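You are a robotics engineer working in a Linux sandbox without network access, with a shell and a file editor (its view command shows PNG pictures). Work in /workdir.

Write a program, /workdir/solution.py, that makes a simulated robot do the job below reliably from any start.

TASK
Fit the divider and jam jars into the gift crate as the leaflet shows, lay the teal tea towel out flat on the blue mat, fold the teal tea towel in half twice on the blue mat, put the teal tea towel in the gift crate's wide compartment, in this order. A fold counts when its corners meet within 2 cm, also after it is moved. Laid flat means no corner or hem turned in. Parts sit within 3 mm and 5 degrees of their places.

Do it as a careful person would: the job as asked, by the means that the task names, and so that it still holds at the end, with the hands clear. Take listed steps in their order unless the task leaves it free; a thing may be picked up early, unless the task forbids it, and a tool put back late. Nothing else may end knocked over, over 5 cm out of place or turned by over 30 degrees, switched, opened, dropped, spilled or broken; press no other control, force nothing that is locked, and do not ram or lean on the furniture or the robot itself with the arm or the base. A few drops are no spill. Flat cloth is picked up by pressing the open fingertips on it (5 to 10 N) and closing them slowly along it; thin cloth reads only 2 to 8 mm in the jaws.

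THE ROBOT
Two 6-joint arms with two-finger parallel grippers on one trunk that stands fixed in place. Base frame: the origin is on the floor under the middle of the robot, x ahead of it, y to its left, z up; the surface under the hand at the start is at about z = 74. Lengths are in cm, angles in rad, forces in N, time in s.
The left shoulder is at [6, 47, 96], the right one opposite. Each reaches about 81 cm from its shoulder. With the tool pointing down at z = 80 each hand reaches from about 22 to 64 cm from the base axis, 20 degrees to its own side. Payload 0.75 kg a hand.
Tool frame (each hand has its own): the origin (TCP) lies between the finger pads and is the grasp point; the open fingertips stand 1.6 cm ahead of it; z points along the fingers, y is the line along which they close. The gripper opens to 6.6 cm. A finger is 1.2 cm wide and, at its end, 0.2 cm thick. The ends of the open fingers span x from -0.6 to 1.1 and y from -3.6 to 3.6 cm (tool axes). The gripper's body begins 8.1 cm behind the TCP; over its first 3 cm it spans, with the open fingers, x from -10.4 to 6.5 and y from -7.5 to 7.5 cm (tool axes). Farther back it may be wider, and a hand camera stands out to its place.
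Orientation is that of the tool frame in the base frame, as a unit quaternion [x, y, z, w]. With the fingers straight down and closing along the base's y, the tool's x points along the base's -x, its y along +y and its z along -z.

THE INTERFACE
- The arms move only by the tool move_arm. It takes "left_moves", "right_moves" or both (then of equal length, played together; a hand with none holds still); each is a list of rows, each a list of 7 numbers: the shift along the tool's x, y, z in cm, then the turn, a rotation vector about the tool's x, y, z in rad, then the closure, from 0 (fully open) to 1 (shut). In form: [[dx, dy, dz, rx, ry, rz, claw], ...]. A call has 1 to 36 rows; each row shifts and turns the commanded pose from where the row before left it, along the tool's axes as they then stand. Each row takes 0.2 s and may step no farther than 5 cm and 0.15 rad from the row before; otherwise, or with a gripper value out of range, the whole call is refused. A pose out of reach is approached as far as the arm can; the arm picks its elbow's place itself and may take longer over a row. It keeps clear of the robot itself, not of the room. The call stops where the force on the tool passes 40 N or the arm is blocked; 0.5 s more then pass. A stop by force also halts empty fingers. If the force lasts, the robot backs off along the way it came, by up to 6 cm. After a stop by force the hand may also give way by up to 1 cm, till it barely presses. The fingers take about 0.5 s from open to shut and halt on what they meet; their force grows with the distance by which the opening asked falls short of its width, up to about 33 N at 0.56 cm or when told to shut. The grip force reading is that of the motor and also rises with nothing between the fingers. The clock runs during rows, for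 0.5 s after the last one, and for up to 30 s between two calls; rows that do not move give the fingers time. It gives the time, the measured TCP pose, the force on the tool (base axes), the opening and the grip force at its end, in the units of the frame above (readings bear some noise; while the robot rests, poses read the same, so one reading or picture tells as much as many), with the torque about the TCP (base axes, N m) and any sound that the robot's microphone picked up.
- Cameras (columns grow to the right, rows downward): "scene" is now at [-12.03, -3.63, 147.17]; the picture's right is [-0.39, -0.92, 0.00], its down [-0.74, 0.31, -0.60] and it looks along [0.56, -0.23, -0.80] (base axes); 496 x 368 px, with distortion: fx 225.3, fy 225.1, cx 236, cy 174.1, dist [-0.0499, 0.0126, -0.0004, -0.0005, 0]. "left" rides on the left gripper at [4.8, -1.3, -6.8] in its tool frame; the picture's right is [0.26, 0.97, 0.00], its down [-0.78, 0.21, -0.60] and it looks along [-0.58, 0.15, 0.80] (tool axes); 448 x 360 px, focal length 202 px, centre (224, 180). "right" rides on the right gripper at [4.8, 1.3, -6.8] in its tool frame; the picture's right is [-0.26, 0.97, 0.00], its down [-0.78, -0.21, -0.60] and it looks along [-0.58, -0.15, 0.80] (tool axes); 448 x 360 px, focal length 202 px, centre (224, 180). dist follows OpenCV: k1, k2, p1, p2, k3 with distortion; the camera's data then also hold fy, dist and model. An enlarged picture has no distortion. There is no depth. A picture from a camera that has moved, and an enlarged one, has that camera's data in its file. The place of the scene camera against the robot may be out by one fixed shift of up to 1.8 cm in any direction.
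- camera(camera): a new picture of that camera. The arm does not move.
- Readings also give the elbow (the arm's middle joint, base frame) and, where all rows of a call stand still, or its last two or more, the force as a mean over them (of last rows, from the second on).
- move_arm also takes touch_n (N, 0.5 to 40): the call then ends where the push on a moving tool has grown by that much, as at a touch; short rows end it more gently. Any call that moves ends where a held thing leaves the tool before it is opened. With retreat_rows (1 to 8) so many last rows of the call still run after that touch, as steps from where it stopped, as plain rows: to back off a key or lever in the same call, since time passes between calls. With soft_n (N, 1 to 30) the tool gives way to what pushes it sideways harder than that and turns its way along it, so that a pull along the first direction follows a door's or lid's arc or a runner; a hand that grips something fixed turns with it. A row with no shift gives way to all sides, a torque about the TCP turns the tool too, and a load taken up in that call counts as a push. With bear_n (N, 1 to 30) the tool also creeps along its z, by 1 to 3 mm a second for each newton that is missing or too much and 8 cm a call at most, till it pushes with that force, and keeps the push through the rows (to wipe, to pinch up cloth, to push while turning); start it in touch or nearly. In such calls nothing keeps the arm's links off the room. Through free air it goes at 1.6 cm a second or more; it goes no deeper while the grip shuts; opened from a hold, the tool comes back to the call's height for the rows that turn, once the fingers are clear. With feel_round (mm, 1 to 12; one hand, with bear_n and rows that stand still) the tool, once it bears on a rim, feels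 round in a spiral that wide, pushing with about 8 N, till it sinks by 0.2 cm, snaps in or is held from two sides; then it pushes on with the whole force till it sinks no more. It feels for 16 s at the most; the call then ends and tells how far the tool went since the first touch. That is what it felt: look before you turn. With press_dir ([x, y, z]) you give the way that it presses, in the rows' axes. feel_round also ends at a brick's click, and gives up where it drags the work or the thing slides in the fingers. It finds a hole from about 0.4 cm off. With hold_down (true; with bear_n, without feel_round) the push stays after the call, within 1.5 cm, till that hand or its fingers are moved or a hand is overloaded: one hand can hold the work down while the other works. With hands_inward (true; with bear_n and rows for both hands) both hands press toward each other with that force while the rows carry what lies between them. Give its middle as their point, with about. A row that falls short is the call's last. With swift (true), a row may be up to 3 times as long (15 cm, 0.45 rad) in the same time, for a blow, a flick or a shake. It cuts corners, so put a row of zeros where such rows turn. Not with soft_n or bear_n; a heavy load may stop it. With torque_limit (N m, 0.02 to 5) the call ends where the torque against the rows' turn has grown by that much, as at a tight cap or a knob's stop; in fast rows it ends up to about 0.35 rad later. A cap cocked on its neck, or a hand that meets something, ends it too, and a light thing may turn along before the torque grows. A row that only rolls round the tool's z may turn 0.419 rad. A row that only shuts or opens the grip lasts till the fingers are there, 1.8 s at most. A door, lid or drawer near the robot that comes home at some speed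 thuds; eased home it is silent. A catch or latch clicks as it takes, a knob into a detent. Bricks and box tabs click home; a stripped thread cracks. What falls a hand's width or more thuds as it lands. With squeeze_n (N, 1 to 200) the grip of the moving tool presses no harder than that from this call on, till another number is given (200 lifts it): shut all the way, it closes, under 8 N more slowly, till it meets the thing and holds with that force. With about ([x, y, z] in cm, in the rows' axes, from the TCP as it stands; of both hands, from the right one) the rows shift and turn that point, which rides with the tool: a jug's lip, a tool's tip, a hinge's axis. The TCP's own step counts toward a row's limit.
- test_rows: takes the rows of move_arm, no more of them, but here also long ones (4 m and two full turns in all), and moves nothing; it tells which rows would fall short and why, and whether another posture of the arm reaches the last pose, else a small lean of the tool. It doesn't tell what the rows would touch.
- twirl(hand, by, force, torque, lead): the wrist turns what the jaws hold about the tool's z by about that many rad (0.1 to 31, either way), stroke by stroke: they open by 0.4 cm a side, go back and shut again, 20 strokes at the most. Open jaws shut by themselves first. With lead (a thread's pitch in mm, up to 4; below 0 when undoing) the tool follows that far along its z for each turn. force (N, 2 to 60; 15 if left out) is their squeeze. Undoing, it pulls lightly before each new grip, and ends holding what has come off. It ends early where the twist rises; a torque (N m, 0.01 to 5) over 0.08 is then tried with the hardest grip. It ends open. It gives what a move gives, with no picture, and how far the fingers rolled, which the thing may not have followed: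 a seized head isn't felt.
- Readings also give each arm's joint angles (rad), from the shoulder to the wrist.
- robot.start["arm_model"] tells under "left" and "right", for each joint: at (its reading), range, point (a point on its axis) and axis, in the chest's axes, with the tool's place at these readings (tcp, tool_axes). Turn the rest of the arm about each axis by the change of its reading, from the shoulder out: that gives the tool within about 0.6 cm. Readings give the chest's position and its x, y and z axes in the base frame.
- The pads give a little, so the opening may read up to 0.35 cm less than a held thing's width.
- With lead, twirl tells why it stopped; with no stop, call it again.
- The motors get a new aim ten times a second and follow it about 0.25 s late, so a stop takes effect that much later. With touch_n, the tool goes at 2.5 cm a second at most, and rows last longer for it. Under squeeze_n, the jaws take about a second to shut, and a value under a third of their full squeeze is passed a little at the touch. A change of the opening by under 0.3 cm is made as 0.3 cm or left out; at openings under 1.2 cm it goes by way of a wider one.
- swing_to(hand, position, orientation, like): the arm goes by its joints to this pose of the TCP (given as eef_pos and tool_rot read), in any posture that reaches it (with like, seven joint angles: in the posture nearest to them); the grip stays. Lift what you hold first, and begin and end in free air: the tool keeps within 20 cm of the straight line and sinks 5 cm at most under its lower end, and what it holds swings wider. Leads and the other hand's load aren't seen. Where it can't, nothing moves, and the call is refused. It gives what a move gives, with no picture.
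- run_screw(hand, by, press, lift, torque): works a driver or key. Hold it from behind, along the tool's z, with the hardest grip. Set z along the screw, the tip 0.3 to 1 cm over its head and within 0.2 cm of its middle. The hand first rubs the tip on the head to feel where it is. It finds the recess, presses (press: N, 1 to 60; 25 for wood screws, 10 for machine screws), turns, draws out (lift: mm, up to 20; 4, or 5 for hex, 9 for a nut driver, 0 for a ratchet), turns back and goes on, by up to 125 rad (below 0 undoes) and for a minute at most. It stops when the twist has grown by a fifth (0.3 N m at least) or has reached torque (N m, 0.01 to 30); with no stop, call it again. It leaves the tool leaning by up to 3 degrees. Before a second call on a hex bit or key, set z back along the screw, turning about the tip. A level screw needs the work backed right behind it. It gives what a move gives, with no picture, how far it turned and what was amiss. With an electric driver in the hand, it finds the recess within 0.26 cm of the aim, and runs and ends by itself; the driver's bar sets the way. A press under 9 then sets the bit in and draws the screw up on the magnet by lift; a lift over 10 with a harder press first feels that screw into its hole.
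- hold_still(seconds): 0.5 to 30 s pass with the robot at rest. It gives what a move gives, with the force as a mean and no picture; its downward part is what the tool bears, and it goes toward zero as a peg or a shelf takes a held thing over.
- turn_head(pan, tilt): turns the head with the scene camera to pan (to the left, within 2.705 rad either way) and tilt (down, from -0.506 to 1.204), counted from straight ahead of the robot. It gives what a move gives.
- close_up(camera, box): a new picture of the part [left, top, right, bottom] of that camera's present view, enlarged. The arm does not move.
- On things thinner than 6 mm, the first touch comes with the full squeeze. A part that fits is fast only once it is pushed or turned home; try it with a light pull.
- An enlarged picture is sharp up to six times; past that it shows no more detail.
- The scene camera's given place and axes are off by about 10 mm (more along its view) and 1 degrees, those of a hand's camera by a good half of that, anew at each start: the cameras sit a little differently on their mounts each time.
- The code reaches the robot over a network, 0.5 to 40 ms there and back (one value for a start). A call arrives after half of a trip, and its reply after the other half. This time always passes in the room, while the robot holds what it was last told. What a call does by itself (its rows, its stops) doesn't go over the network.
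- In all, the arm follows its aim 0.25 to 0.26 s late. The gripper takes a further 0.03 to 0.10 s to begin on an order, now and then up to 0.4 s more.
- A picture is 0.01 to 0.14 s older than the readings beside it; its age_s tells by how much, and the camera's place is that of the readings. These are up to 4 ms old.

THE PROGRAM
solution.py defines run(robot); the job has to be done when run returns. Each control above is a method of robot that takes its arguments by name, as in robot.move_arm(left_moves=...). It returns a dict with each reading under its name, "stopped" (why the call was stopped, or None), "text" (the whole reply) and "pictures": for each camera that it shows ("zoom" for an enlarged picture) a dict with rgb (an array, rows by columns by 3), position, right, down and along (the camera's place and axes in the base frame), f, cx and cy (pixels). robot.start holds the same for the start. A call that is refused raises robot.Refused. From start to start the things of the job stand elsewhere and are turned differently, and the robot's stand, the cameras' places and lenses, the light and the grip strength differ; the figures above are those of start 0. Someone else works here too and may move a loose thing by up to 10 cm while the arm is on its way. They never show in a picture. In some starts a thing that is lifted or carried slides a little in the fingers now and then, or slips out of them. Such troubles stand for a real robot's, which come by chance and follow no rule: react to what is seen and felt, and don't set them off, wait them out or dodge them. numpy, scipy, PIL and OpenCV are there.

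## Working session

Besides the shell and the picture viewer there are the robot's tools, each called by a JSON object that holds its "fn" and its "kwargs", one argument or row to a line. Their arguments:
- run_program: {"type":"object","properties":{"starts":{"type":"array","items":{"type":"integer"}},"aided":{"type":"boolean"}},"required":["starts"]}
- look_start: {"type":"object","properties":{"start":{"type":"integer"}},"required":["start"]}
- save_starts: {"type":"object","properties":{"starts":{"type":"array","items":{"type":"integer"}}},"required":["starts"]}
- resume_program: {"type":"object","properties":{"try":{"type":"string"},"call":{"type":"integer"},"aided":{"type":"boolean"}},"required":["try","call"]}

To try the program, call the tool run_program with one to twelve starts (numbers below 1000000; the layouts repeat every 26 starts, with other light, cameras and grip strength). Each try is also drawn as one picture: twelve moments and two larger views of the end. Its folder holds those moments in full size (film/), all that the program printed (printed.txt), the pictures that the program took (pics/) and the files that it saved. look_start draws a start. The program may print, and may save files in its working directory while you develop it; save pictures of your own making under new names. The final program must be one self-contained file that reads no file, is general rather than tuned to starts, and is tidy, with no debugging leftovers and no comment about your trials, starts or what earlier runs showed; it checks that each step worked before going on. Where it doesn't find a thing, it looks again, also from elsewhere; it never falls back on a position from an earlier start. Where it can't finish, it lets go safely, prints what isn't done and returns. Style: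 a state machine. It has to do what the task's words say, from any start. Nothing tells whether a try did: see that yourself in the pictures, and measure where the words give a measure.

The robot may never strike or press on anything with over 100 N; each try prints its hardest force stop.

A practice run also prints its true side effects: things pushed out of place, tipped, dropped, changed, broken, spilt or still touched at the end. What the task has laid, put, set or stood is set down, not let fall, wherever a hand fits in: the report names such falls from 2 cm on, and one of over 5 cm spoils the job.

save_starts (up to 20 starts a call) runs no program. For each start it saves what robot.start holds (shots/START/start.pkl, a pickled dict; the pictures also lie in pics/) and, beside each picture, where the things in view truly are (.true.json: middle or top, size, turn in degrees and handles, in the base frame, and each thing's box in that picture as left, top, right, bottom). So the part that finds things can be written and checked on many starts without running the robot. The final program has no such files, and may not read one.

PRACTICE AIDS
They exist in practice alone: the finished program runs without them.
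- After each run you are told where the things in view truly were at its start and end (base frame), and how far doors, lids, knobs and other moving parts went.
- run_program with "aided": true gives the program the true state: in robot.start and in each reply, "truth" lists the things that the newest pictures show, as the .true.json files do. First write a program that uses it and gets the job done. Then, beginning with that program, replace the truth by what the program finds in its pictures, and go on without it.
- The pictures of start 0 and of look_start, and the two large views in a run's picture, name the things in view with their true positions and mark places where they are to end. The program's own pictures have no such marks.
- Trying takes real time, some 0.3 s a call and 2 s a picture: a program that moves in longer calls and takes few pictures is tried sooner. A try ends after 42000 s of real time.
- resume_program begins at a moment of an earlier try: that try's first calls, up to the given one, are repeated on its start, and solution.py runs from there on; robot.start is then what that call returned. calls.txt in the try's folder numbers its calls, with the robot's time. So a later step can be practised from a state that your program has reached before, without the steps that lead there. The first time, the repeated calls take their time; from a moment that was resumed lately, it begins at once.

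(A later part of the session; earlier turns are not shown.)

```bash
cd /workdir && cat src/50_packer.py src/30_rig.py
```

```text
# ---------------------------------------------------------------- divider and jars

GRIP_DEPTH = 1.5
JAR_WIDTH, JAR_LIFT = 4.3, 8.0
DIVIDER_TILT = -0.15


def divider_pose(x, y, foot, tilt):
    """The divider's top face when the middle of its foot is at this height and this far from its place."""
    return Pose([SLOT_X + x, y, foot], rot_y(tilt)) @ Pose(DIVIDER[2] * UP)


class Packer(Rig):
    """Fits the parts into the crate with the right hand. Their poses (top faces) are kept in the crate's frame."""

    def __init__(self, robot):
        super().__init__(robot)
        self.plan = self.crate = self.divider = self.held = self.origin = None
        self.lids, self.divider_fitted = {}, False

    # -- looking

    def read_plan(self):
        self.park(self.right)
        for y in (-15, -40, 10, 35):
            self.plan = read_leaflet(self.survey(self.mat + [30, y], (5, 30), (TABLE_Z, TABLE_Z + 22)))
            if self.plan:
                return
        raise Retry("the leaflet could not be read")

    def survey_crate(self):
        self.park(self.right)
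        guesses = guess_crate(self.survey((48, -20), (28, 55)))
        if self.crate:
            guesses = [guess for guess in guesses if abs(wrap(guess.yaw - self.crate.yaw)) < np.pi / 4] + [self.crate]
        if not guesses:
            raise Retry("the crate is not in view")
        view = self.survey(guesses[0].p[:2], (23, 23), (TABLE_Z, TABLE_Z + LID_TOP))
        crate = fit_crate(view, guesses, 1.6, 0.35)
        if crate is None:
            raise Retry("the crate could not be made out")
        lids = find_lids(view, crate)
        divider = crate @ self.divider if self.divider_fitted else find_divider(view, crate)
        self.crate, self.divider = crate, divider and crate.inv() @ divider
        self.lids = {colour: crate.inv() @ lid for colour, lid in lids.items()}
        if not self.sight_crate(view, 0.8):
            self.crate = None
            raise Retry("the crate could not be made out")
        self.lids = {colour: self.crate.inv() @ lid for colour, lid in lids.items()}

    def crate_in(self, view, least):
        for lid in self.lids.values():
            view.hide((self.crate @ lid)(JAR_BODY))
        if self.divider:
            view.hide((self.crate @ self.divider)(DIVIDER_BODY))
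        crate = fit_crate(view, [self.crate], 0.8, least)
        dbg('crate', '%.2f' % fit_crate.share, crate and self.crate.inv()(crate.p), keep=fit_crate.share < 0.7 and (view, self.crate))  # DBG
        return crate

    def sight_crate(self, view, least=0.6):
        """Corrects the crate's pose from a picture; one from the hand makes it right for the arm's present posture."""
        crate = self.crate_in(view, least)
        self.crate = crate or self.crate
        return crate is not None

    def place_of(self, colour):
        return Pose(at(POCKETS[self.plan.index(colour)], LID_TOP))

    def loose_jars(self):
        """The jars that are not in their pockets, the one nearest to the rack first; those not seen come last."""
        loose = [c for c in self.plan if c not in self.lids or dist(self.lids[c].p, self.place_of(c).p) > 0.8]
        return sorted(loose, key=lambda c: self.lids[c].p[0] if c in self.lids else np.inf)

    # -- holding

    def grasp_for(self, places, turns):
        """The tool's pose against a part's top face that best reaches it at all these places; the fingers close
        across the crate, turned from that by one of `turns`."""
        options = []
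        for yaw, lean in itertools.product(np.add.outer([-np.pi / 2, np.pi / 2], turns).ravel(), np.arange(-0.4, 0.41, 0.05)):
            R = pointing_down(yaw, lean * along(yaw))
            grasp = Pose(-GRIP_DEPTH * UP - FINGERTIP * R[:, 2], R)
            margin = min(self.right.margin(self.crate @ place @ grasp) for place in places)
            options.append((min(margin, 0.25) - 0.5 * abs(lean) - 0.1 * abs(np.cos(yaw)) + 0.01 * margin, margin, grasp))
        _, margin, grasp = max(options, key=lambda option: option[0] - 10 * (option[1] < 0.02))
        if margin < 0.02:
            raise Retry("a part is out of reach")
        return grasp

    def approach(self, pose, opening):
        self.go(self.right, pose.raised(8), pose.raised(4), opening=opening)
        return self.look(self.right)

    def take(self, part, grasp, width):
        """Grips the part whose top face is at this pose."""
        arm = self.right
        stopped = self.go(arm, (part @ grasp).raised(1.2), step=1.2) or self.go(arm, part @ grasp, step=0.6)
        if not stopped:
            self.grip([arm], 0)
        dbg('take', arm.width, arm.pose.p - arm.goal.p, stopped)  # DBG
        if stopped or abs(arm.width - width) > 0.35:
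            self.let_go(width + 1.2)
            raise Retry("the grip missed")
        self.held, self.origin = arm.pose.inv() @ part, self.crate.inv() @ part

    @property
    def carried(self):
        """The held part's pose in the crate's frame."""
        return self.crate.inv() @ self.right.pose @ self.held

    def check_hold(self):
        if self.right.width < 0.5:
            dbg('SLIP', self.carried.p)  # DBG
            self.held = None
            raise Retry("a part slipped out of the fingers")

    def carry(self, *places, **options):
        """Takes the held part through these poses."""
        self.go(self.right, *(self.crate @ place @ self.held.inv() for place in places), **options)
        self.check_hold()

    def lift(self, top):
        self.carry(Pose(at(self.carried.p, top), self.carried.R), step=1.2)

    def sweep(self, place, way):
        """Slides the held part to this pose, pushing on along `way` for as long as friction holds it back."""
        for extra in (0.3, 0.6, 0.9, 1.2):
            self.carry(place.shifted(np.multiply(way, extra)), step=0.15, free=False)
            if (self.carried.p - place.p) @ way > -0.05:
                break
        dbg('sweep', extra, self.carried([0, 0, -4.8]) - [SLOT_X, 0, 0])  # DBG

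    def seat(self, force, lowest):
        """Presses the held part down for as long as it sinks, or to about `lowest`; gives its top's height."""
        for _ in range(8):
            before = self.carried.p[2]
            self.press(self.right, force, np.zeros((8, 3)), [0] * 8)
            self.check_hold()
            if self.carried.p[2] > before - 0.1 or self.carried.p[2] < lowest:
                break
        return self.carried.p[2]

    def ease_off(self, height):
        self.jump(self.right, self.right.pose.raised(height))

    def let_go(self, opening):
        self.grip([self.right], opening, count=3, wait=1)
        self.held = None
        self.ease_off(0.8)
        self.go(self.right, self.right.pose.raised(6), step=1.5)

    def put_back(self):
        """Sets the held part down where it was taken from; the divider goes in askew, to clear the walls."""
        place = self.origin.nudged([0, 0, 0.2 * (self.right.width < 2), 0, 0, 0])
        self.lift(place.p[2] + JAR_LIFT)
        self.carry(place.raised(JAR_LIFT), place.raised(1), step=1.5)
        self.seat(4, place.p[2] - 0.2)
        self.let_go(self.right.width + 1.2)

    # -- the divider

    def insert_divider(self, side):
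        """Lands the divider on the nearer posts, slides one end to its wall so that the other clears the rim,
        and sweeps the low edge across until it catches in both slots."""
        self.lift(DIVIDER_TOP + 6.4)
        self.carry(divider_pose(0.75, -0.15 * side, 6.5, DIVIDER_TILT), step=1.0)
        self.divider = self.carried
        self.sight_crate(self.look(self.right))
        self.carry(divider_pose(0.75, -0.15 * side, 4.7, DIVIDER_TILT), step=0.4)
        posts = self.seat(5, DIVIDER_TOP + 2) - DIVIDER[2]
        dbg('landed', self.carried([0, 0, -4.8]) - [SLOT_X, 0, 0])  # DBG
        self.ease_off(0.2)
        self.sweep(divider_pose(0.7, 0.2 * side, posts - 0.4, DIVIDER_TILT), [0, side, 0])
        posts = min(posts, self.carried.p[2] - DIVIDER[2])
        self.carry(divider_pose(0.6, 0, posts - 0.4, DIVIDER_TILT), step=0.15, free=False)
        self.sweep(divider_pose(-0.25, 0, posts - 0.6, DIVIDER_TILT), [-1, 0, 0])
        self.carry(divider_pose(-0.4, 0, posts - 1.0, 0), divider_pose(-0.15, 0, posts - 1.4, 0), step=0.15, free=False)
        seated = self.seat(5, DIVIDER_TOP - 0.3) < DIVIDER_TOP + 0.7
        dbg('seated', seated, self.carried.p)  # DBG
        if not seated:
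            self.ease_off(0.5)
        return seated

    def fit_divider(self):
        grasp = self.grasp_for([self.divider, divider_pose(0, 0, CRATE_FLOOR, 0), divider_pose(0, 0, 7, DIVIDER_TILT)], [0.0])
        view = self.approach(self.crate @ self.divider @ grasp, 3.2)
        if not shows_divider(view, self.crate @ self.divider) or not self.sight_crate(view):
            raise Retry("the divider is not where it was")
        self.take(self.crate @ self.divider, grasp, DIVIDER[0] - 0.1)
        self.held = Pose(self.held.p * [1, 0, 1], grasp.R.T)
        if not any(self.insert_divider(side) for side in (1, -1) * 2):
            raise Retry("the divider does not go into its slots")
        self.let_go(2.6)

    # -- the jars

    def lid_in_hand(self, view, colour):
        """How high the lid shows in the fingers."""
        lid = fit_lid(view, colour, self.right.pose @ self.held, np.outer(np.arange(-1.2, 0.8, 0.1), UP), (0.02, 0.1, 0.3))
        dbg('held', lid and (self.right.pose.inv() @ lid).p, '%.2f' % fit_lid.share, keep=lid is None and (view, self.crate))  # DBG
        return lid and lid.p[2] - self.right.pose.p[2]

    def insert_jar(self, colour, aim, shown):
        """Lowers the jar onto its pocket and presses lightly; if it stays on the rim it is lifted again."""
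        self.carry(aim.raised(3.6), step=1.0)
        view = self.look(self.right)
        self.lid_in_hand(view, colour)
        view.hide((self.right.pose @ self.held)(JAR_BODY))
        if not self.crate_in(view, 0.25):
            raise Retry("the crate is not where it was")
        self.carry(aim.raised(2.8), step=0.4)
        self.carry(aim.raised(1.7), step=0.3, free=False)
        dbg('over', self.carried([0, 0, -6.8]) - at(self.place_of(colour).p, 0.6))  # DBG
        seated = self.seat(3, LID_TOP) < LID_TOP + 0.6
        if not seated:
            self.ease_off(0.6)
            self.lift(LID_TOP + 4.4)
        dbg('jar', seated)  # DBG
        return seated

    def fit_jar(self, colour):
        place, lid = self.place_of(colour), self.lids[colour]
        grasp = self.grasp_for([pose.raised(h) for pose in (lid, place) for h in (0, JAR_LIFT)], np.linspace(-0.6, 0.6, 5))
        if not self.sight_crate(self.approach(self.crate @ place @ grasp, 5.8)):
            raise Retry("the crate is not where it was")
        lid = standing_lid(self.approach(self.crate @ lid @ grasp, 5.8), colour, self.crate @ lid, 0.9, 0.05)
        if lid is None:
            raise Retry(f"the {colour} jar is not where it was")
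        self.take(lid, grasp, JAR_WIDTH)
        del self.lids[colour]
        shown = self.lid_in_hand(self.look(self.right), colour)
        self.lift(LID_TOP + JAR_LIFT)
        self.carry(place.raised(JAR_LIFT), step=2.5)
        self.lid_in_hand(self.look(self.right), colour)
        if not any(self.insert_jar(colour, place.shifted([0, y, 0]), shown) for y in (0, 0.15, -0.15)):
            raise Retry(f"the {colour} jar does not go into its pocket")
        self.lids[colour] = place
        self.let_go(5.3)


# ---------------------------------------------------------------- the robot with its cameras

FINGER = np.array([[-0.7, 0.0, 1.7], [1.0, 0.0, 1.7], [-0.7, 0.4, 1.7], [1.6, 0.0, -3], [1.6, 4.0, -3],
                   [-1.5, 0.0, -5.5], [-1.5, 1.0, -8], [-1.5, 6, -8], [1.6, 0.0, -5.5], [1.6, 5, -5.5]])

TRUNK_FRONT, TRUNK_TOP = 18.3, 83.5


class Rig(Body):
    """The robot in a frame that is tied to the mat; the head stays still once the mat is found."""

    def __init__(self, robot):
        super().__init__(robot)
        self.mat = self.scene = None

    def park(self, *arms, opening=None):
        def route(arm):
            side = np.sign(arm.shoulder[1])
            return [arm.reach(at(arm.tip, max(arm.tip[2], TABLE_Z + 14)), arm.yaw) or arm.pose,
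                    arm.reach(np.array([30.0, 58.0 * side, TABLE_Z + 30]), 0.45 * side)]

        for step in (3.5, 2.0, 1.5):
            if not self.move({arm: route(arm) for arm in arms or self.arms}, step, opening):
                return

    def look(self, arm):
        view = View(self.robot.camera(camera=arm.side)["pictures"][arm.side], arm.mount and arm.pose @ arm.mount)
        for side in (-1, 1):
            view.hide(arm.pose((FINGER + [0, arm.width / 2, 0]) * [1, side, 1]))
        return view

    def survey(self, centre, half, z=(TABLE_Z, TABLE_Z)):
        """An enlarged scene picture of the box over centre ± half."""
        corners = np.array([at(np.add(centre, np.multiply(half, s)), h)
                            for s in ((-1, -1), (-1, 1), (1, 1), (1, -1)) for h in z])
        pixels = self.scene.project(corners)
        middle, size = (pixels.max(axis=0) + pixels.min(axis=0)) / 2, np.array(self.scene.rgb.shape[1::-1])
        half_box = size * min(0.5, (np.ptp(pixels, axis=0) / size).max() / 2)
        middle = np.clip(middle, half_box, size - half_box)
        box = [int(v) for v in (*middle - half_box, *middle + half_box)]
        view = View(self.robot.close_up(camera="scene", box=box)["pictures"]["zoom"], self.scene.pose)
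        view.hide(np.array([[x, y, TRUNK_TOP] for x in (0, TRUNK_FRONT) for y in (-65, 65)]))
        return view

    def aim_head(self, pan):
        """Turns the head to the table, finds the mat and calibrates the scene camera on it."""
        self.note(self.robot.turn_head(pan=pan, tilt=0.9))
        self.scene = View(self.robot.camera(camera="scene")["pictures"]["scene"])
        mat = find_mat(self.scene)
        view = None if mat is None else self.survey(mat, MAT_HALF + 3)
        pose = view and fit_grid(view, mat)
        if pose is None:
            raise Retry("the mat is not in view")
        view.pose = pose
        self.mat = mat + mat_cell([view], mat)
        self.scene.pose = pose

    def calibrate(self, arm):
        """Finds the arm's joint offsets and its camera's mount from views of the mat in several postures."""
        side = np.sign(arm.shoulder[1])
        spots = [(-20, 4, 28, 0.8, 0.0), (-8, 2, 20, 0.0, 0.0), (-2, 0, 14, 0.7, 0.0), (4, 0, 10, 1.5, 0.15),
                 (-10, -6, 13, 2.6, 0.0), (6, 2, 12, 0.6, -0.2), (-10, -4, 9, -0.3, 0.2), (-6, -4, 14, -1.1, 0.0),
                 (-2, 0, 10, -1.9, -0.15)]
        shots, views = [], []
        for x, y, height, roll, lean in spots:
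            xy = self.mat + [x, y - (10 if side < 0 else 0)]
            way = unit(xy - arm.shoulder[:2])
            xy = arm.shoulder[:2] + way * min(dist(xy, arm.shoulder[:2]), 63.0)
            self.go(arm, arm.reach(at(xy, TABLE_Z + height), heading(way) + side * roll, lean * across(way)),
                    opening=FULL_OPENING)
            view = self.look(arm)
            view.pose = fit_grid(view, self.mat)
            if view.pose:
                views.append(view)
                shots.append((arm.q, arm.reading, view.pose))
                misfit = fit_arm(arm, arm.reading.inv() @ view.given, shots)
                self.note(self.reply)
        if len(shots) < 4 or misfit > 1.5:
            raise Retry(f"the {arm.side} hand could not be calibrated")
        arm.base = arm.base + at(-mat_cell(views, self.mat), 0)
        self.note(self.reply)
        dbg('cal', len(shots), round(misfit, 2))  # DBG

    def recentre(self):
        """Moves the frame from the mat's roughly known place to where the arms' own readings put it."""
        shift = at(np.mean([arm.base for arm in self.arms], axis=0), 0)
        self.mat, self.scene.pose = self.mat - shift[:2], self.scene.pose.shifted(-shift)
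        for arm in self.arms:
            arm.base, arm.goal = arm.base - shift, arm.goal.shifted(-shift)
        self.note(self.reply)
```

```bash
cd /workdir && cat dev/logwrap.py dev/tw.py dev/res.py dev/full.py dev/e61.py dev/mk.sh dev/s.sh; ls runs | tail -20; df -h /workdir | tail -1
```

```text
import pickle as _pk, time as _tm
np.set_printoptions(precision=2, suppress=True, linewidth=170)
class _Log:
    def __init__(s, robot):
        s.r = robot; s.start = robot.start; s.Refused = robot.Refused; s.f = open('log.pkl', 'wb'); s.n = 0
        s.truth = robot.start.get('truth')
        _pk.dump(('start', {}, s.strip(robot.start), 0), s.f)
    def strip(s, r):
        r = dict(r); r['pictures'] = {c: {k: v for k, v in p.items() if k != 'rgb'} for c, p in r.get('pictures', {}).items()}; return r
    def __getattr__(s, name):
        def f(**k):
            t = _tm.time(); s.n += 1; r = getattr(s.r, name)(**k); s.truth = r.get('truth')
            _pk.dump((name, k, s.strip(r), _tm.time() - t), s.f); s.f.flush(); return r
        return f
    def thing(s, name):
        return min((t for t in s.truth or [] if name in t['name']), key=lambda t: len(t['name']), default=None)

def pack(v): return dict(rgb=v.rgb.astype(np.uint8),f=v.f,cx=v.centre[0],cy=v.centre[1],position=v.pose.p,right=v.pose.R[:,0],down=v.pose.R[:,1],along=v.pose.R[:,2],clear=v.clear>0)
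_dbg=open('dbg.txt','w'); _keep=open('keep.pkl','wb')
def dbg(*a,keep=None):
    print(*a,file=_dbg,flush=True)
    if keep: _pk.dump((' '.join(map(str,a)),[pack(k) if isinstance(k,View) else (k.p,k.R) if isinstance(k,Pose) else k for k in keep]),_keep); _keep.flush()
def truth_towel(g):
    t=g.robot.thing('towel'); return t and np.array(t['own_corners'])
def dbg_towel(g,tag,pic=True):
    if not g.robot.start.get('truth'): return
    if pic: g.survey(*(((45,0),(25,35)) if g.right.tip[1]>-30 or g.right.width>1 else (g.crate.p[:2],(20,20))),(TABLE_Z,TABLE_Z+25*(tag in('hang',))))
    t=g.robot.thing('towel')
    if t: dbg('T',g.robot.n,tag,'w',g.left.width,g.right.width,'top',t['top_z'],'open',t['lies_open'],*(['box',t['corners']] if t['lies_open']<.33 else []),t['own_corners'],'gaps',gaps(t['own_corners']))
def gaps(c):
    return [g for g in (round(dist(c[i],c[j]),1) for i,j in((0,1),(2,3),(0,3),(1,2),(0,2),(1,3))) if g<15]
def dbg_cloth(g):
    C=g.cloth; P,size=C.rectangle()
    dbg('  rect',P.p[:2],round(P.yaw,2),size,'flaw %.2f'%C.flaw(P,size),keep=(C.top.astype(np.uint8),C.points[0,0],C.outline,truth_towel(g)))
def see2(g,tag):
    g.survey_towel(); dbg_towel(g,tag,False); snap(g,'see%d'%g.robot.n); dbg_cloth(g)
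def boot(robot,cls):
    r=_Log(robot); g=cls(r); g.park(opening=6.6); g.aim_head(-0.05)
    for a in g.arms: g.calibrate(a); g.park(a)
    g.recentre(); g.survey_crate(); return g
def see(g,tag):
    C=g.survey_towel(); dbg_towel(g,tag,False); snap(g,'see%d'%g.robot.n); oc=truth_towel(g)
    P,size=C.rectangle(); Q,_=C.rectangle(TOWEL)
    dbg('  rect',P.p[:2],round(P.yaw,2),size,'flaw %.2f %.2f'%(C.flaw(P,size),C.flaw(Q,TOWEL)),keep=(C.top.astype(np.uint8),C.points[0,0],C.outline,oc)); dbg('  view',keep=(_last[0],g.mat,C.points[[0,-1],[0,-1]],oc))
    name=lambda c:'' if oc is None else '%d/%.1f'%(np.argmin(np.linalg.norm(oc[:,:2]-c.p,axis=1)),np.linalg.norm(oc[:,:2]-c.p,axis=1).min())
    pairs=g.corner_pairs()
    dbg('  pairs',[('%.2f'%s,name(a),name(b)) for s,a,b in pairs[:3]])
    return pairs
def dbg_hand(g,arm,tag=''):
    if not g.robot.start.get('truth'): return
    v=g.survey(arm.tip[:2],(8,8),(TABLE_Z,arm.tip[2]+2)).rgb.astype(np.uint8)
    h=g.robot.close_up(camera=arm.side,box=[104,50,344,242])['pictures']['zoom']['rgb']
    dbg('  hand',tag,keep=(cv2.resize(v,(330,245)),cv2.resize(h,(305,245))))
def _plain(o):
    if isinstance(o,np.ndarray) or o is None or isinstance(o,(str,int,float,bool,np.generic)): return o
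    if isinstance(o,(list,tuple)): return type(o)(map(_plain,o))
    if isinstance(o,dict): return {k:_plain(v) for k,v in o.items() if k!='pictures'}
    return ('@obj',type(o).__name__,{k:('@arm',v.side) if k=='arm' else _plain(v) for k,v in o.__dict__.items() if k not in('robot','arms')})
def _live(o,g=None):
    if isinstance(o,tuple) and o and isinstance(o[0],str) and o[0]=='@arm': return getattr(g,o[1])
    if isinstance(o,tuple) and o and isinstance(o[0],str) and o[0]=='@obj':
        c=globals()[o[1]]; x=c.__new__(c); x.__dict__.update({k:_live(v,g) for k,v in o[2].items()}); return x
    if isinstance(o,(list,tuple)): return type(o)(_live(v,g) for v in o)
    if isinstance(o,dict): return {k:_live(v,g) for k,v in o.items()}
    return o
def snap(g,tag,*extra):
    c,g.cloth=g.cloth,None; _pk.dump((_plain(g),_plain(extra)),open(f'snap_{tag}.pkl','wb')); g.cloth=c; dbg('SNAP',tag,'call',g.robot.n)
def restore(robot,run,tag,cls):
    s,extra=_pk.load(open(f'/workdir/runs/{run}/snap_{tag}.pkl','rb')); g=_live(s); g.__class__=cls; g.robot=_Log(robot); g.arms=(g.left,g.right)
    g.robot.start=dict(g.robot.start,truth=g.robot.start.get('truth') or [1]); return (g,*_live(extra,g))
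def variant():
    p='/workdir/tmp/variant'; n=int(open(p).read()); open(p,'w').write(str(n+1)); dbg('VARIANT',n); return n

_last=[None]; _sv=Rig.survey
def _survey(s,*a,**k):
    v=_sv(s,*a,**k); _last[0]=v; return v
Rig.survey=_survey

def dbg_crate(g):
    v=g.survey(g.crate.p[:2],(18,18),(TABLE_Z,TABLE_Z+7)); dbg_towel(g,'stowed',False)
    R=g.right; c=g.crate([WIDE_X,0,0]); g.go(R,R.reach(at(c[:2]-[8,0],TABLE_Z+22),0,(-.3,0)),opening=6.6); h=g.look(R)
    dbg('  hand','crate',keep=(cv2.resize(v.rgb.astype(np.uint8),(330,245)),cv2.resize(h.rgb.astype(np.uint8),(305,245)))); dbg('  crateviews',keep=(v,h,g.crate))
    t=g.robot.thing('towel')
    if t: dbg('T local',g.crate.inv()(np.array(t['own_corners']+t['corners'])).round(1).tolist())
def last(robot,cls):
    q=open('/workdir/tmp/run').read().split('\n'); run,tag=q[0].split()[:2]
    if len(q)>1 and q[1].strip(): open('/workdir/tmp/run','w').write('\n'.join(q[1:]))
    dbg('FROM',run,tag); return restore(robot,run,tag,cls)
def dbg_state(g,state):
    dbg('STATE',state,g.robot.n); snap(g,'%d'%g.robot.n,state)
_st=Folder.survey_towel
def _survey_towel(g,*a,**k):
    C=_st(g,*a,**k); dbg_towel(g,'see',False); dbg_cloth(g); dbg('  edges',*[np.round(e,1) for e in C.edges()]); dbg('  view',keep=(_last[0],g.mat,C.points[[0,-1],[0,-1]],truth_towel(g))); return C
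Folder.survey_towel=_survey_towel
def run(robot):
    g,g.first_state=last(robot,Job); g.work()
def run(robot):
    Job(_Log(robot)).work()
def run(robot):
    a=eval(open('/workdir/tmp/run').readline().split(None,2)[2]); g,_=last(robot,Job); dbg('ARGS',a)
    g.survey_towel(); g.stow(**a); g.park(); dbg_crate(g)
    for l in open('dbg.txt'):
        if re.search('T.*(hang|stowed|local)|STOP',l): print(re.sub(r'box \[\[.*?\]\] |^T \d+ |w \S+ |top \S+ open \S+ ','',l).replace(', ',',').strip()[:190])
#!/bin/bash
# mk.sh eN [extra files]
cd /workdir; e=$1; shift; cat src/[0-9]*.py dev/logwrap.py "$@" dev/$e.py > solution.py
#!/bin/bash
# s.sh RUNPREFIX pattern
for d in /workdir/runs/$1*; do echo == ${d##*/}; grep -E "${2:-pinch|STOP|RETRY|^T|place|rect}" $d/dbg.txt | sed -E 's/np.float64//g; s/, 74\.[0-2]\]/]/g; s/, /,/g; s/box \[\[[^ ]*\]\] //' | cut -c1-${3:-140}; done
147_start16
148_start16
149_start16
150_start16
151_start16
152_start16
153_start16
154_start9
155_start9
156_start9
157_start9
158_start9
159_start9
160_start9
161_start9
162_start9
163_start9
164_start9
165_start9
166_start9
/dev/vda        252G  4.6G   77G   6% /
```

```bash
cd /workdir && cat src/40_crate_vision.py
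```

```text
# ---------------------------------------------------------------- edge models

class Edges:
    """Points on a thing's edges, each with its tangent, the way to its inner side and the colour that side gains."""

    def __init__(self, parts, channels=lambda rgb: rgb):
        self.points, self.tangents, self.normals, self.colours = (np.concatenate(c) for c in zip(*parts))
        self.channels = channels

    @staticmethod
    def line(a, b, normal, colour, count=45):
        return (np.linspace(a, b, count), *(np.tile(v, (count, 1)) for v in (unit(np.subtract(b, a)), normal, colour)))

    @staticmethod
    def arc(centre, radius, outward, colour, angles=np.arange(0, 2 * np.pi, np.pi / 12)):
        spokes = at(along(angles).T, 0)
        return centre + radius * spokes, np.cross(UP, spokes), outward * spokes, np.tile(colour, (len(angles), 1))

    def best_of(self, view, poses, gap):
        """The one of these poses at which the colours `gap` cm to either side of the edges differ the most."""
        image = self.channels(cv2.GaussianBlur(view.rgb, (0, 0), 1.0))
        inner, outer = (view.project(np.array([pose(self.points + d * self.normals) for pose in poses]))
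                        for d in (gap, -gap))
        gain = np.sum((view.sample(image, inner) - view.sample(image, outer)) * self.colours, axis=-1)
        return poses[np.sum(np.tanh(gain / 50) * view.sees(inner) * view.sees(outer), axis=1).argmax()]

    def match(self, view, pose, reach):
        """For the points in view: the strongest edge within `reach` pixels, the way across it, and its strength."""
        pixels = view.project(pose(self.points))
        tangent, normal = (view.project(pose(self.points + 0.05 * v)) - pixels for v in (self.tangents, self.normals))
        way = across(unit(tangent).T).T
        way *= np.sign(np.sum(way * normal, axis=1))[:, None]
        steps = np.arange(-reach - 1, reach + 1.01, 0.5)
        track = pixels[:, None] + steps[:, None] * way[:, None]
        profile = view.sample(self.channels(cv2.GaussianBlur(view.rgb, (0, 0), 0.7)), track)
        gain = np.einsum("nsc,nc->ns", profile[:, 2:] - profile[:, :-2], self.colours)
        best = np.clip((gain * np.exp(-0.5 * (steps[1:-1] / reach) ** 2)).argmax(axis=1), 1, len(steps) - 4)
        before, peak, after = (gain[np.arange(len(best)), best + k] for k in (-1, 0, 1))
        shift = steps[best + 1] + 0.25 * np.clip((after - before) / (2 * peak - before - after + 1e-9), -2, 2)
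        seen = view.sees(track).all(axis=1) & (view.pose.inv()(pose(self.points))[:, 2] > 2)
        return self.points[seen], (pixels + shift[:, None] * way)[seen], way[seen], peak[seen]

    def fit(self, view, pose_of, spread, reaches):
        """The pose pose_of(x), x within about `spread` of zero, that fits best, and the share of the edges found."""
        x = np.zeros(len(spread))
        for reach in reaches:
            points, pixels, way, strength = self.match(view, pose_of(x), reach)
            weight = (strength > 8) * reach / np.sqrt(10 + len(points) / 10)

            def errors(x):
                return np.sum((view.project(pose_of(x)(points)) - pixels) * way, axis=1)

            def misfit(x):
                e = errors(x) * 3 / reach
                return np.r_[2 * weight * np.sign(e) * np.sqrt(np.log1p(e * e)), x / spread]

            x = least_squares(misfit, x, x_scale=spread, max_nfev=10).x
        return pose_of(x), np.sum((weight > 0) & (np.abs(errors(x)) < 1)) / max(len(points), 0.1 * len(self.points))


def level_pose(xy, yaw):
    return Pose(at(xy, TABLE_Z), rot_z(yaw))


def hue_of(rgb):
    """Hue (rad), saturation and value."""
    hue, saturation, value = np.moveaxis(cv2.cvtColor(rgb, cv2.COLOR_RGB2HSV), -1, 0)
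    return np.radians(hue), saturation, value


def has_colour(rgb, hue, spread, saturation):
    h, s, v = hue_of(rgb)
    return (np.abs(wrap(h - np.radians(hue))) < np.radians(spread)) & (s > saturation) & (v > 50)


# ---------------------------------------------------------------- the crate, in its own frame: x leads from rack to wide compartment

CRATE_HALF = np.array([14.75, 14.2])
CRATE_WALL, CRATE_FLOOR, CRATE_RIM = 0.7, 0.6, 4.2
RACK_TOP, RACK_EDGE = 2.6, -8.3
POCKET_RADIUS = 2.4
POCKETS = np.array([[-11.15, 5.3 * k] for k in range(-2, 3)])
SLOT_X = -7.6
WIDE_X = 3.55
DIVIDER = np.array([1.2, 26.8, 4.8])
LID_RADIUS, JAR_HEIGHT = 2.06, 6.8
LID_TOP, DIVIDER_TOP = CRATE_FLOOR + JAR_HEIGHT, CRATE_FLOOR + DIVIDER[2]
WOOD = (40, 19, 0.22)
DARK_WOOD = (14, 9, 0.4)
LID_COLOURS = {"red": lambda r, g, b: r - np.maximum(g, b) - 2 * np.abs(g - b),
               "yellow": lambda r, g, b: g - b - 1.5 * np.abs(r - g),
               "green": lambda r, g, b: g - np.maximum(r, b),
               "purple": lambda r, g, b: 2 * np.minimum(b - r, r - g),
               "pink": lambda r, g, b: 1.5 * (np.minimum(r, b) - g) - 4 * np.maximum(b - r - 5, 0)}


def likeness(rgb, colour):
    return np.maximum(LID_COLOURS[colour](*np.moveaxis(rgb, -1, 0)), -20)


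def crate_edges():
    parts = [Edges.line([RACK_EDGE, -12, RACK_TOP], [RACK_EDGE, 12, RACK_TOP], [-1, 0, 0], (1, 1, 0))]
    parts += [Edges.arc(at(pocket, RACK_TOP), POCKET_RADIUS, 1, (1, 1, 0)) for pocket in POCKETS]
    for out in np.array([[1, 0], [0, 1], [-1, 0], [0, -1]]):
        for inset, side, colour in ((0, -1, (1, 1, -1)), (CRATE_WALL, 1, (1, 1, 0))):
            middle, half = out * (CRATE_HALF - inset), across(out) * (CRATE_HALF - 1.2)
            parts.append(Edges.line(at(middle - half, CRATE_RIM), at(middle + half, CRATE_RIM), at(side * out, 0), colour))
    return Edges(parts)


CRATE_EDGES = crate_edges()


def guess_crate(view):
    """Rough poses that the crate may have, from the patch of wood that it makes; a filled rack can be missing from it."""
    pitch = 0.5
    points = plan_points((48.0, -10.0), (32, 70), pitch)
    top = view.sample(view.rgb, view.project(at(points, TABLE_Z + CRATE_RIM / 2)))
    wood = closed(opened(has_colour(top, *WOOD), 1), 2)
    labels, count = ndimage.label(opened(ndimage.binary_fill_holes(wood), 1.2 / pitch))
    for k in range(count):
        middle, size, angle = cv2.minAreaRect(points[labels == k + 1].astype(np.float32))
        if 21 < min(size) and 25 < max(size) < 40:
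            return [level_pose(middle, np.radians(angle + 90 * quarter)) @ Pose([x, 0, 0])
                    for quarter in range(4) for x in (0, -3.2)]
    return []


def fit_crate(view, guesses, reach, least):
    """The crate's pose within `reach` cm of a guess; None if less than the share `least` of its edges shows."""
    poses = [level_pose(xy, guess.yaw + a) for guess in guesses for a in np.linspace(-0.025, 0.025, 5) * reach ** 2
             for xy in plan_points(guess.p[:2], (reach, reach), reach / 4).reshape(-1, 2)]
    crate = CRATE_EDGES.best_of(view, poses, 0.1 + reach / 8)

    def pose_of(x):
        return view.pose.nudged(x[3:]) @ view.pose.inv() @ crate.nudged(np.r_[0, 0, x[2], x[:2], 0])

    pose, share = CRATE_EDGES.fit(view, pose_of, np.array([0.3, 0.3, 0.02] + [0.003] * 3 + [0.12] * 3), (4, 3, 2, 2))
    fit_crate.share = share  # DBG
    return pose if share > least else None


def cylinder(radius, low, high):
    ring = radius * along(np.arange(12) * np.pi / 6).T
    return np.r_[at(ring, low), at(ring, high)]


JAR_BODY = cylinder(2.45, -JAR_HEIGHT, 0.1)
DIVIDER_BODY = np.array([[x, y, z] for x in (-0.7, 0.7) for y in (-13.4, 13.4) for z in (-DIVIDER[2], 0.1)])


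def fit_lid(view, colour, lid, shifts, spread):
    """The pose of the lid's top face, within `spread` of the given one under one of the shifts; None if it is not there."""
    away = heading(-lid.inv()(view.pose.p))
    edges = Edges([Edges.arc(np.zeros(3), LID_RADIUS, -1, (1,), away + np.linspace(-1.6, 1.6, 40))],
                  lambda rgb: likeness(rgb, colour)[..., None])
    lid = edges.best_of(view, [lid @ Pose(shift) for shift in shifts], 0.15)
    pose, share = edges.fit(view, lambda x: lid @ Pose(x), np.array(spread), (4, 2, 2))
    face = view.sample(view.rgb, view.project(pose(at(plan_points((0, 0), (1.2, 1.2), 0.3), 0))))
    fit_lid.share = share  # DBG
    return pose if share > 0.65 and likeness(face, colour).mean() > 15 else None


def standing_lid(view, colour, lid, reach, spread_z):
    return fit_lid(view, colour, lid, at(plan_points((0, 0), (reach, reach), 0.12).reshape(-1, 2), 0), (0.3, 0.3, spread_z))


def spot_filter(image, radius):
    return cv2.GaussianBlur(image, (0, 0), 0.55 * radius) - cv2.GaussianBlur(image, (0, 0), 1.2 * radius)


def find_lids(view, crate):
    """The lid of each jar that stands upright in or near the crate."""
    pitch = 0.25
    points = plan_points(crate.p[:2], (28, 28), pitch)
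    top = view.sample(view.rgb, view.project(at(points, TABLE_Z + LID_TOP)))
    lids, free = {}, np.ones(points.shape[:2])
    for colour in LID_COLOURS:
        score = spot_filter(likeness(top, colour), LID_RADIUS / pitch) * free
        xy = points[np.unravel_index(score.argmax(), score.shape)]
        lid = standing_lid(view, colour, Pose(at(xy, TABLE_Z + LID_TOP), crate.R), 1.5, 0.03)
        if lid:
            lids[colour] = lid
            free *= np.linalg.norm(points - lid.p[:2], axis=-1) > 2.5
    return lids


def shows_divider(view, pose):
    pixels = view.project(pose(np.linspace([0, -12.5, 0], [0, 12.5, 0], 50)))
    face = view.sample(cv2.GaussianBlur(view.rgb, (0, 0), 1.0), pixels[:, None])
    hue, saturation, _ = hue_of(face)
    seen = view.sees(pixels)
    shows_divider.dbg = np.degrees(wrap(hue[seen, 0])), saturation[seen, 0]  # DBG
    return np.sum(seen & (np.abs(wrap(hue[:, 0] - 0.2)) < 0.25) & (saturation[:, 0] > 0.12)) > max(0.7 * seen.sum(), 10)


def find_divider(view, crate):
    """The divider where it stands on its edge in or near the crate."""
    points = plan_points(crate.p[:2], (28, 28), 0.25)
    top = view.sample(view.rgb, view.project(at(points, TABLE_Z + DIVIDER_TOP)))
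    labels, count = ndimage.label(opened(has_colour(top, *DARK_WOOD), 1))
    if not count:
        return None
    patch = points[labels == np.argmax(np.bincount(labels.ravel())[1:]) + 1]
    middle, yaw = patch.mean(axis=0), heading(np.linalg.eigh(np.cov(patch.T))[1][:, 0])
    yaw = crate.yaw + wrap(2 * (yaw - crate.yaw)) / 2
    middle = middle + unit((crate.p - view.pose.p)[:2])
    poses = [level_pose(middle, yaw + a) @ Pose([x, y, DIVIDER_TOP]) for x in np.arange(-2.4, 2.5, 0.2)
             for y in np.arange(-3, 3.1, 0.5) for a in np.linspace(-0.2, 0.2, 17)]
    eye, parts = poses[len(poses) // 2].inv()(view.pose.p), []
    for side in (-1, 1):
        x, y = side * DIVIDER[:2] / 2
        face_shows = side * (eye[0] - x) > 0
        parts += [Edges.line([x, -0.98 * y, 0], [x, 0.98 * y, 0], [-side, 0, 0], (0.6, 0.6, 0.6) if face_shows else (1, -2, 1)),
                  Edges.line([-0.3, y, 0], [0.3, y, 0], [0, -side, 0], (1, -2, 1), 4)]
    edges = Edges(parts)
    pose, share = edges.fit(view, edges.best_of(view, poses, 0.2).nudged, np.array([1e-3, 1e-3, 0.02, 0.3, 0.5, 0.03]),
                            (4, 3, 2, 2))
    find_divider.share = share  # DBG
    return pose if share > 0.4 and shows_divider(view, pose) else None


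def read_leaflet(view):
    """The lids' colours in the order of POCKETS, from a drawing of the filled rack; None if there is none in view."""
    images = [likeness(view.rgb, colour) for colour in LID_COLOURS]
    score = np.max([spot_filter(image, 4) for image in images], axis=0)
    peaks = np.argwhere(score == ndimage.maximum_filter(score, 7))
    spots = peaks[np.argsort(-score[tuple(peaks.T)])[:120], ::-1].astype(float)
    wood, best, plan = has_colour(view.rgb, *WOOD).astype(np.float32), 5.0, None
    for first, last in itertools.combinations(spots, 2):
        step = (last - first) / 4
        gaps = np.linalg.norm(np.linspace(first, last, 5)[:, None] - spots, axis=-1)
        if not 6 < np.linalg.norm(step) < 30 or gaps.min(axis=1).max() > 0.25 * np.linalg.norm(step):
            continue
        row = spots[gaps.argmin(axis=1)]
        votes = np.array([view.sample(image, row) for image in images]).T
        places, order = linear_sum_assignment(-votes)
        left, right = (view.sample(wood, row[1:4] + side * 2.5 * across(step)).mean() for side in (1, -1))
        if votes[places, order].min() > best and abs(left - right) > 0.6:
            best, plan = votes[places, order].min(), [list(LID_COLOURS)[k] for k in order[::1 if left > right else -1]]
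    return plan
```

```bash
cd /workdir && sed -n 1,75p src/20_vision.py; cat dev/ed.py
```

```text
# ---------------------------------------------------------------- pictures

class View:
    """A picture without distortion and the pose of the camera that took it (axes: right, down, along)."""

    def __init__(self, picture, pose=None):
        self.rgb = picture["rgb"].astype(np.float32)
        self.f, self.centre = picture["f"], np.array([picture["cx"], picture["cy"]], float)
        axes = np.array([picture["right"], picture["down"], picture["along"]], float).T
        self.given = Pose(picture["position"], Rotation.from_matrix(axes).as_matrix())
        self.pose = pose or self.given
        self.clear = np.ones(self.rgb.shape[:2], np.float32)

    def project(self, points, pose=None):
        p = (pose or self.pose).inv()(points)
        return self.centre + self.f * p[..., :2] / np.maximum(p[..., 2:], 0.1)

    def rays(self, pixels):
        """Directions in the camera's own axes."""
        p = (np.asarray(pixels, float) - self.centre) / self.f
        return np.concatenate([p, np.ones_like(p[..., :1])], axis=-1)

    def onto(self, pixels, z=TABLE_Z, pose=None):
        """Where these pixels lie on the level plane at height z."""
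        pose = pose or self.pose
        d = self.rays(pixels) @ pose.R.T
        return pose.p[:2] + d[..., :2] * (z - pose.p[2]) / np.minimum(d[..., 2:], -0.02)

    def sample(self, image, pixels):
        pixels = np.asarray(pixels, np.float32)
        flat = pixels.reshape(-1, pixels.shape[-2] if pixels.ndim > 2 else 1, 2)
        values = cv2.remap(image, flat[..., 0], flat[..., 1], cv2.INTER_LINEAR)
        return values.reshape(pixels.shape[:-1] + image.shape[2:])

    def hide(self, points):
        """Marks as hidden what the convex body with these corners covers."""
        depth = self.pose.inv()(points)[:, 2] - 0.5
        cuts = [a + (b - a) * da / (da - db) for a, da in zip(points, depth) for b, db in zip(points, depth) if da > 0 > db]
        if depth.max() > 0:
            corners = self.project(np.array([*points[depth > 0], *cuts]))
            cv2.fillConvexPoly(self.clear, cv2.convexHull(corners.astype(np.int32)), 0)

    def sees(self, pixels):
        return self.sample(self.clear, pixels) > 0.99


def plan_points(centre, half, pitch):
    """The points of a raster that covers centre ± half; its first axis runs along x."""
    axes = [c + np.arange(-h, h + pitch / 2, pitch) for c, h in zip(centre, half)]
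    return np.stack(np.meshgrid(*axes, indexing="ij"), axis=-1)


def disc(radius):
    return cv2.getStructuringElement(cv2.MORPH_ELLIPSE, (2 * int(radius) + 1,) * 2)


def opened(mask, radius):
    return cv2.morphologyEx(mask.astype(np.uint8), cv2.MORPH_OPEN, disc(radius)) > 0


def closed(mask, radius):
    return cv2.morphologyEx(mask.astype(np.uint8), cv2.MORPH_CLOSE, disc(radius)) > 0


# ---------------------------------------------------------------- the mat, whose grid calibrates cameras and arms

MAT_HALF = np.array([21.0, 26.0])
GRID = 2.0


def is_blue(rgb):
    r, g, b = np.moveaxis(cv2.GaussianBlur(rgb, (0, 0), 1.5), -1, 0)
    return (b - g > 0.13 * b) & (b > 60) & (g > 0.98 * r)
def sub(p,*pairs):
    p='/workdir/'+p; s=open(p).read()
    for a,b in pairs:
        if isinstance(a,tuple):
            i=s.index(a[0]); j=s.index(a[1],i) if a[1] else len(s); s=s[:i]+b+s[j:]
        else:
            assert s.count(a)==1,(a,s.count(a)); s=s.replace(a,b)
    open(p,'w').write(s)
```

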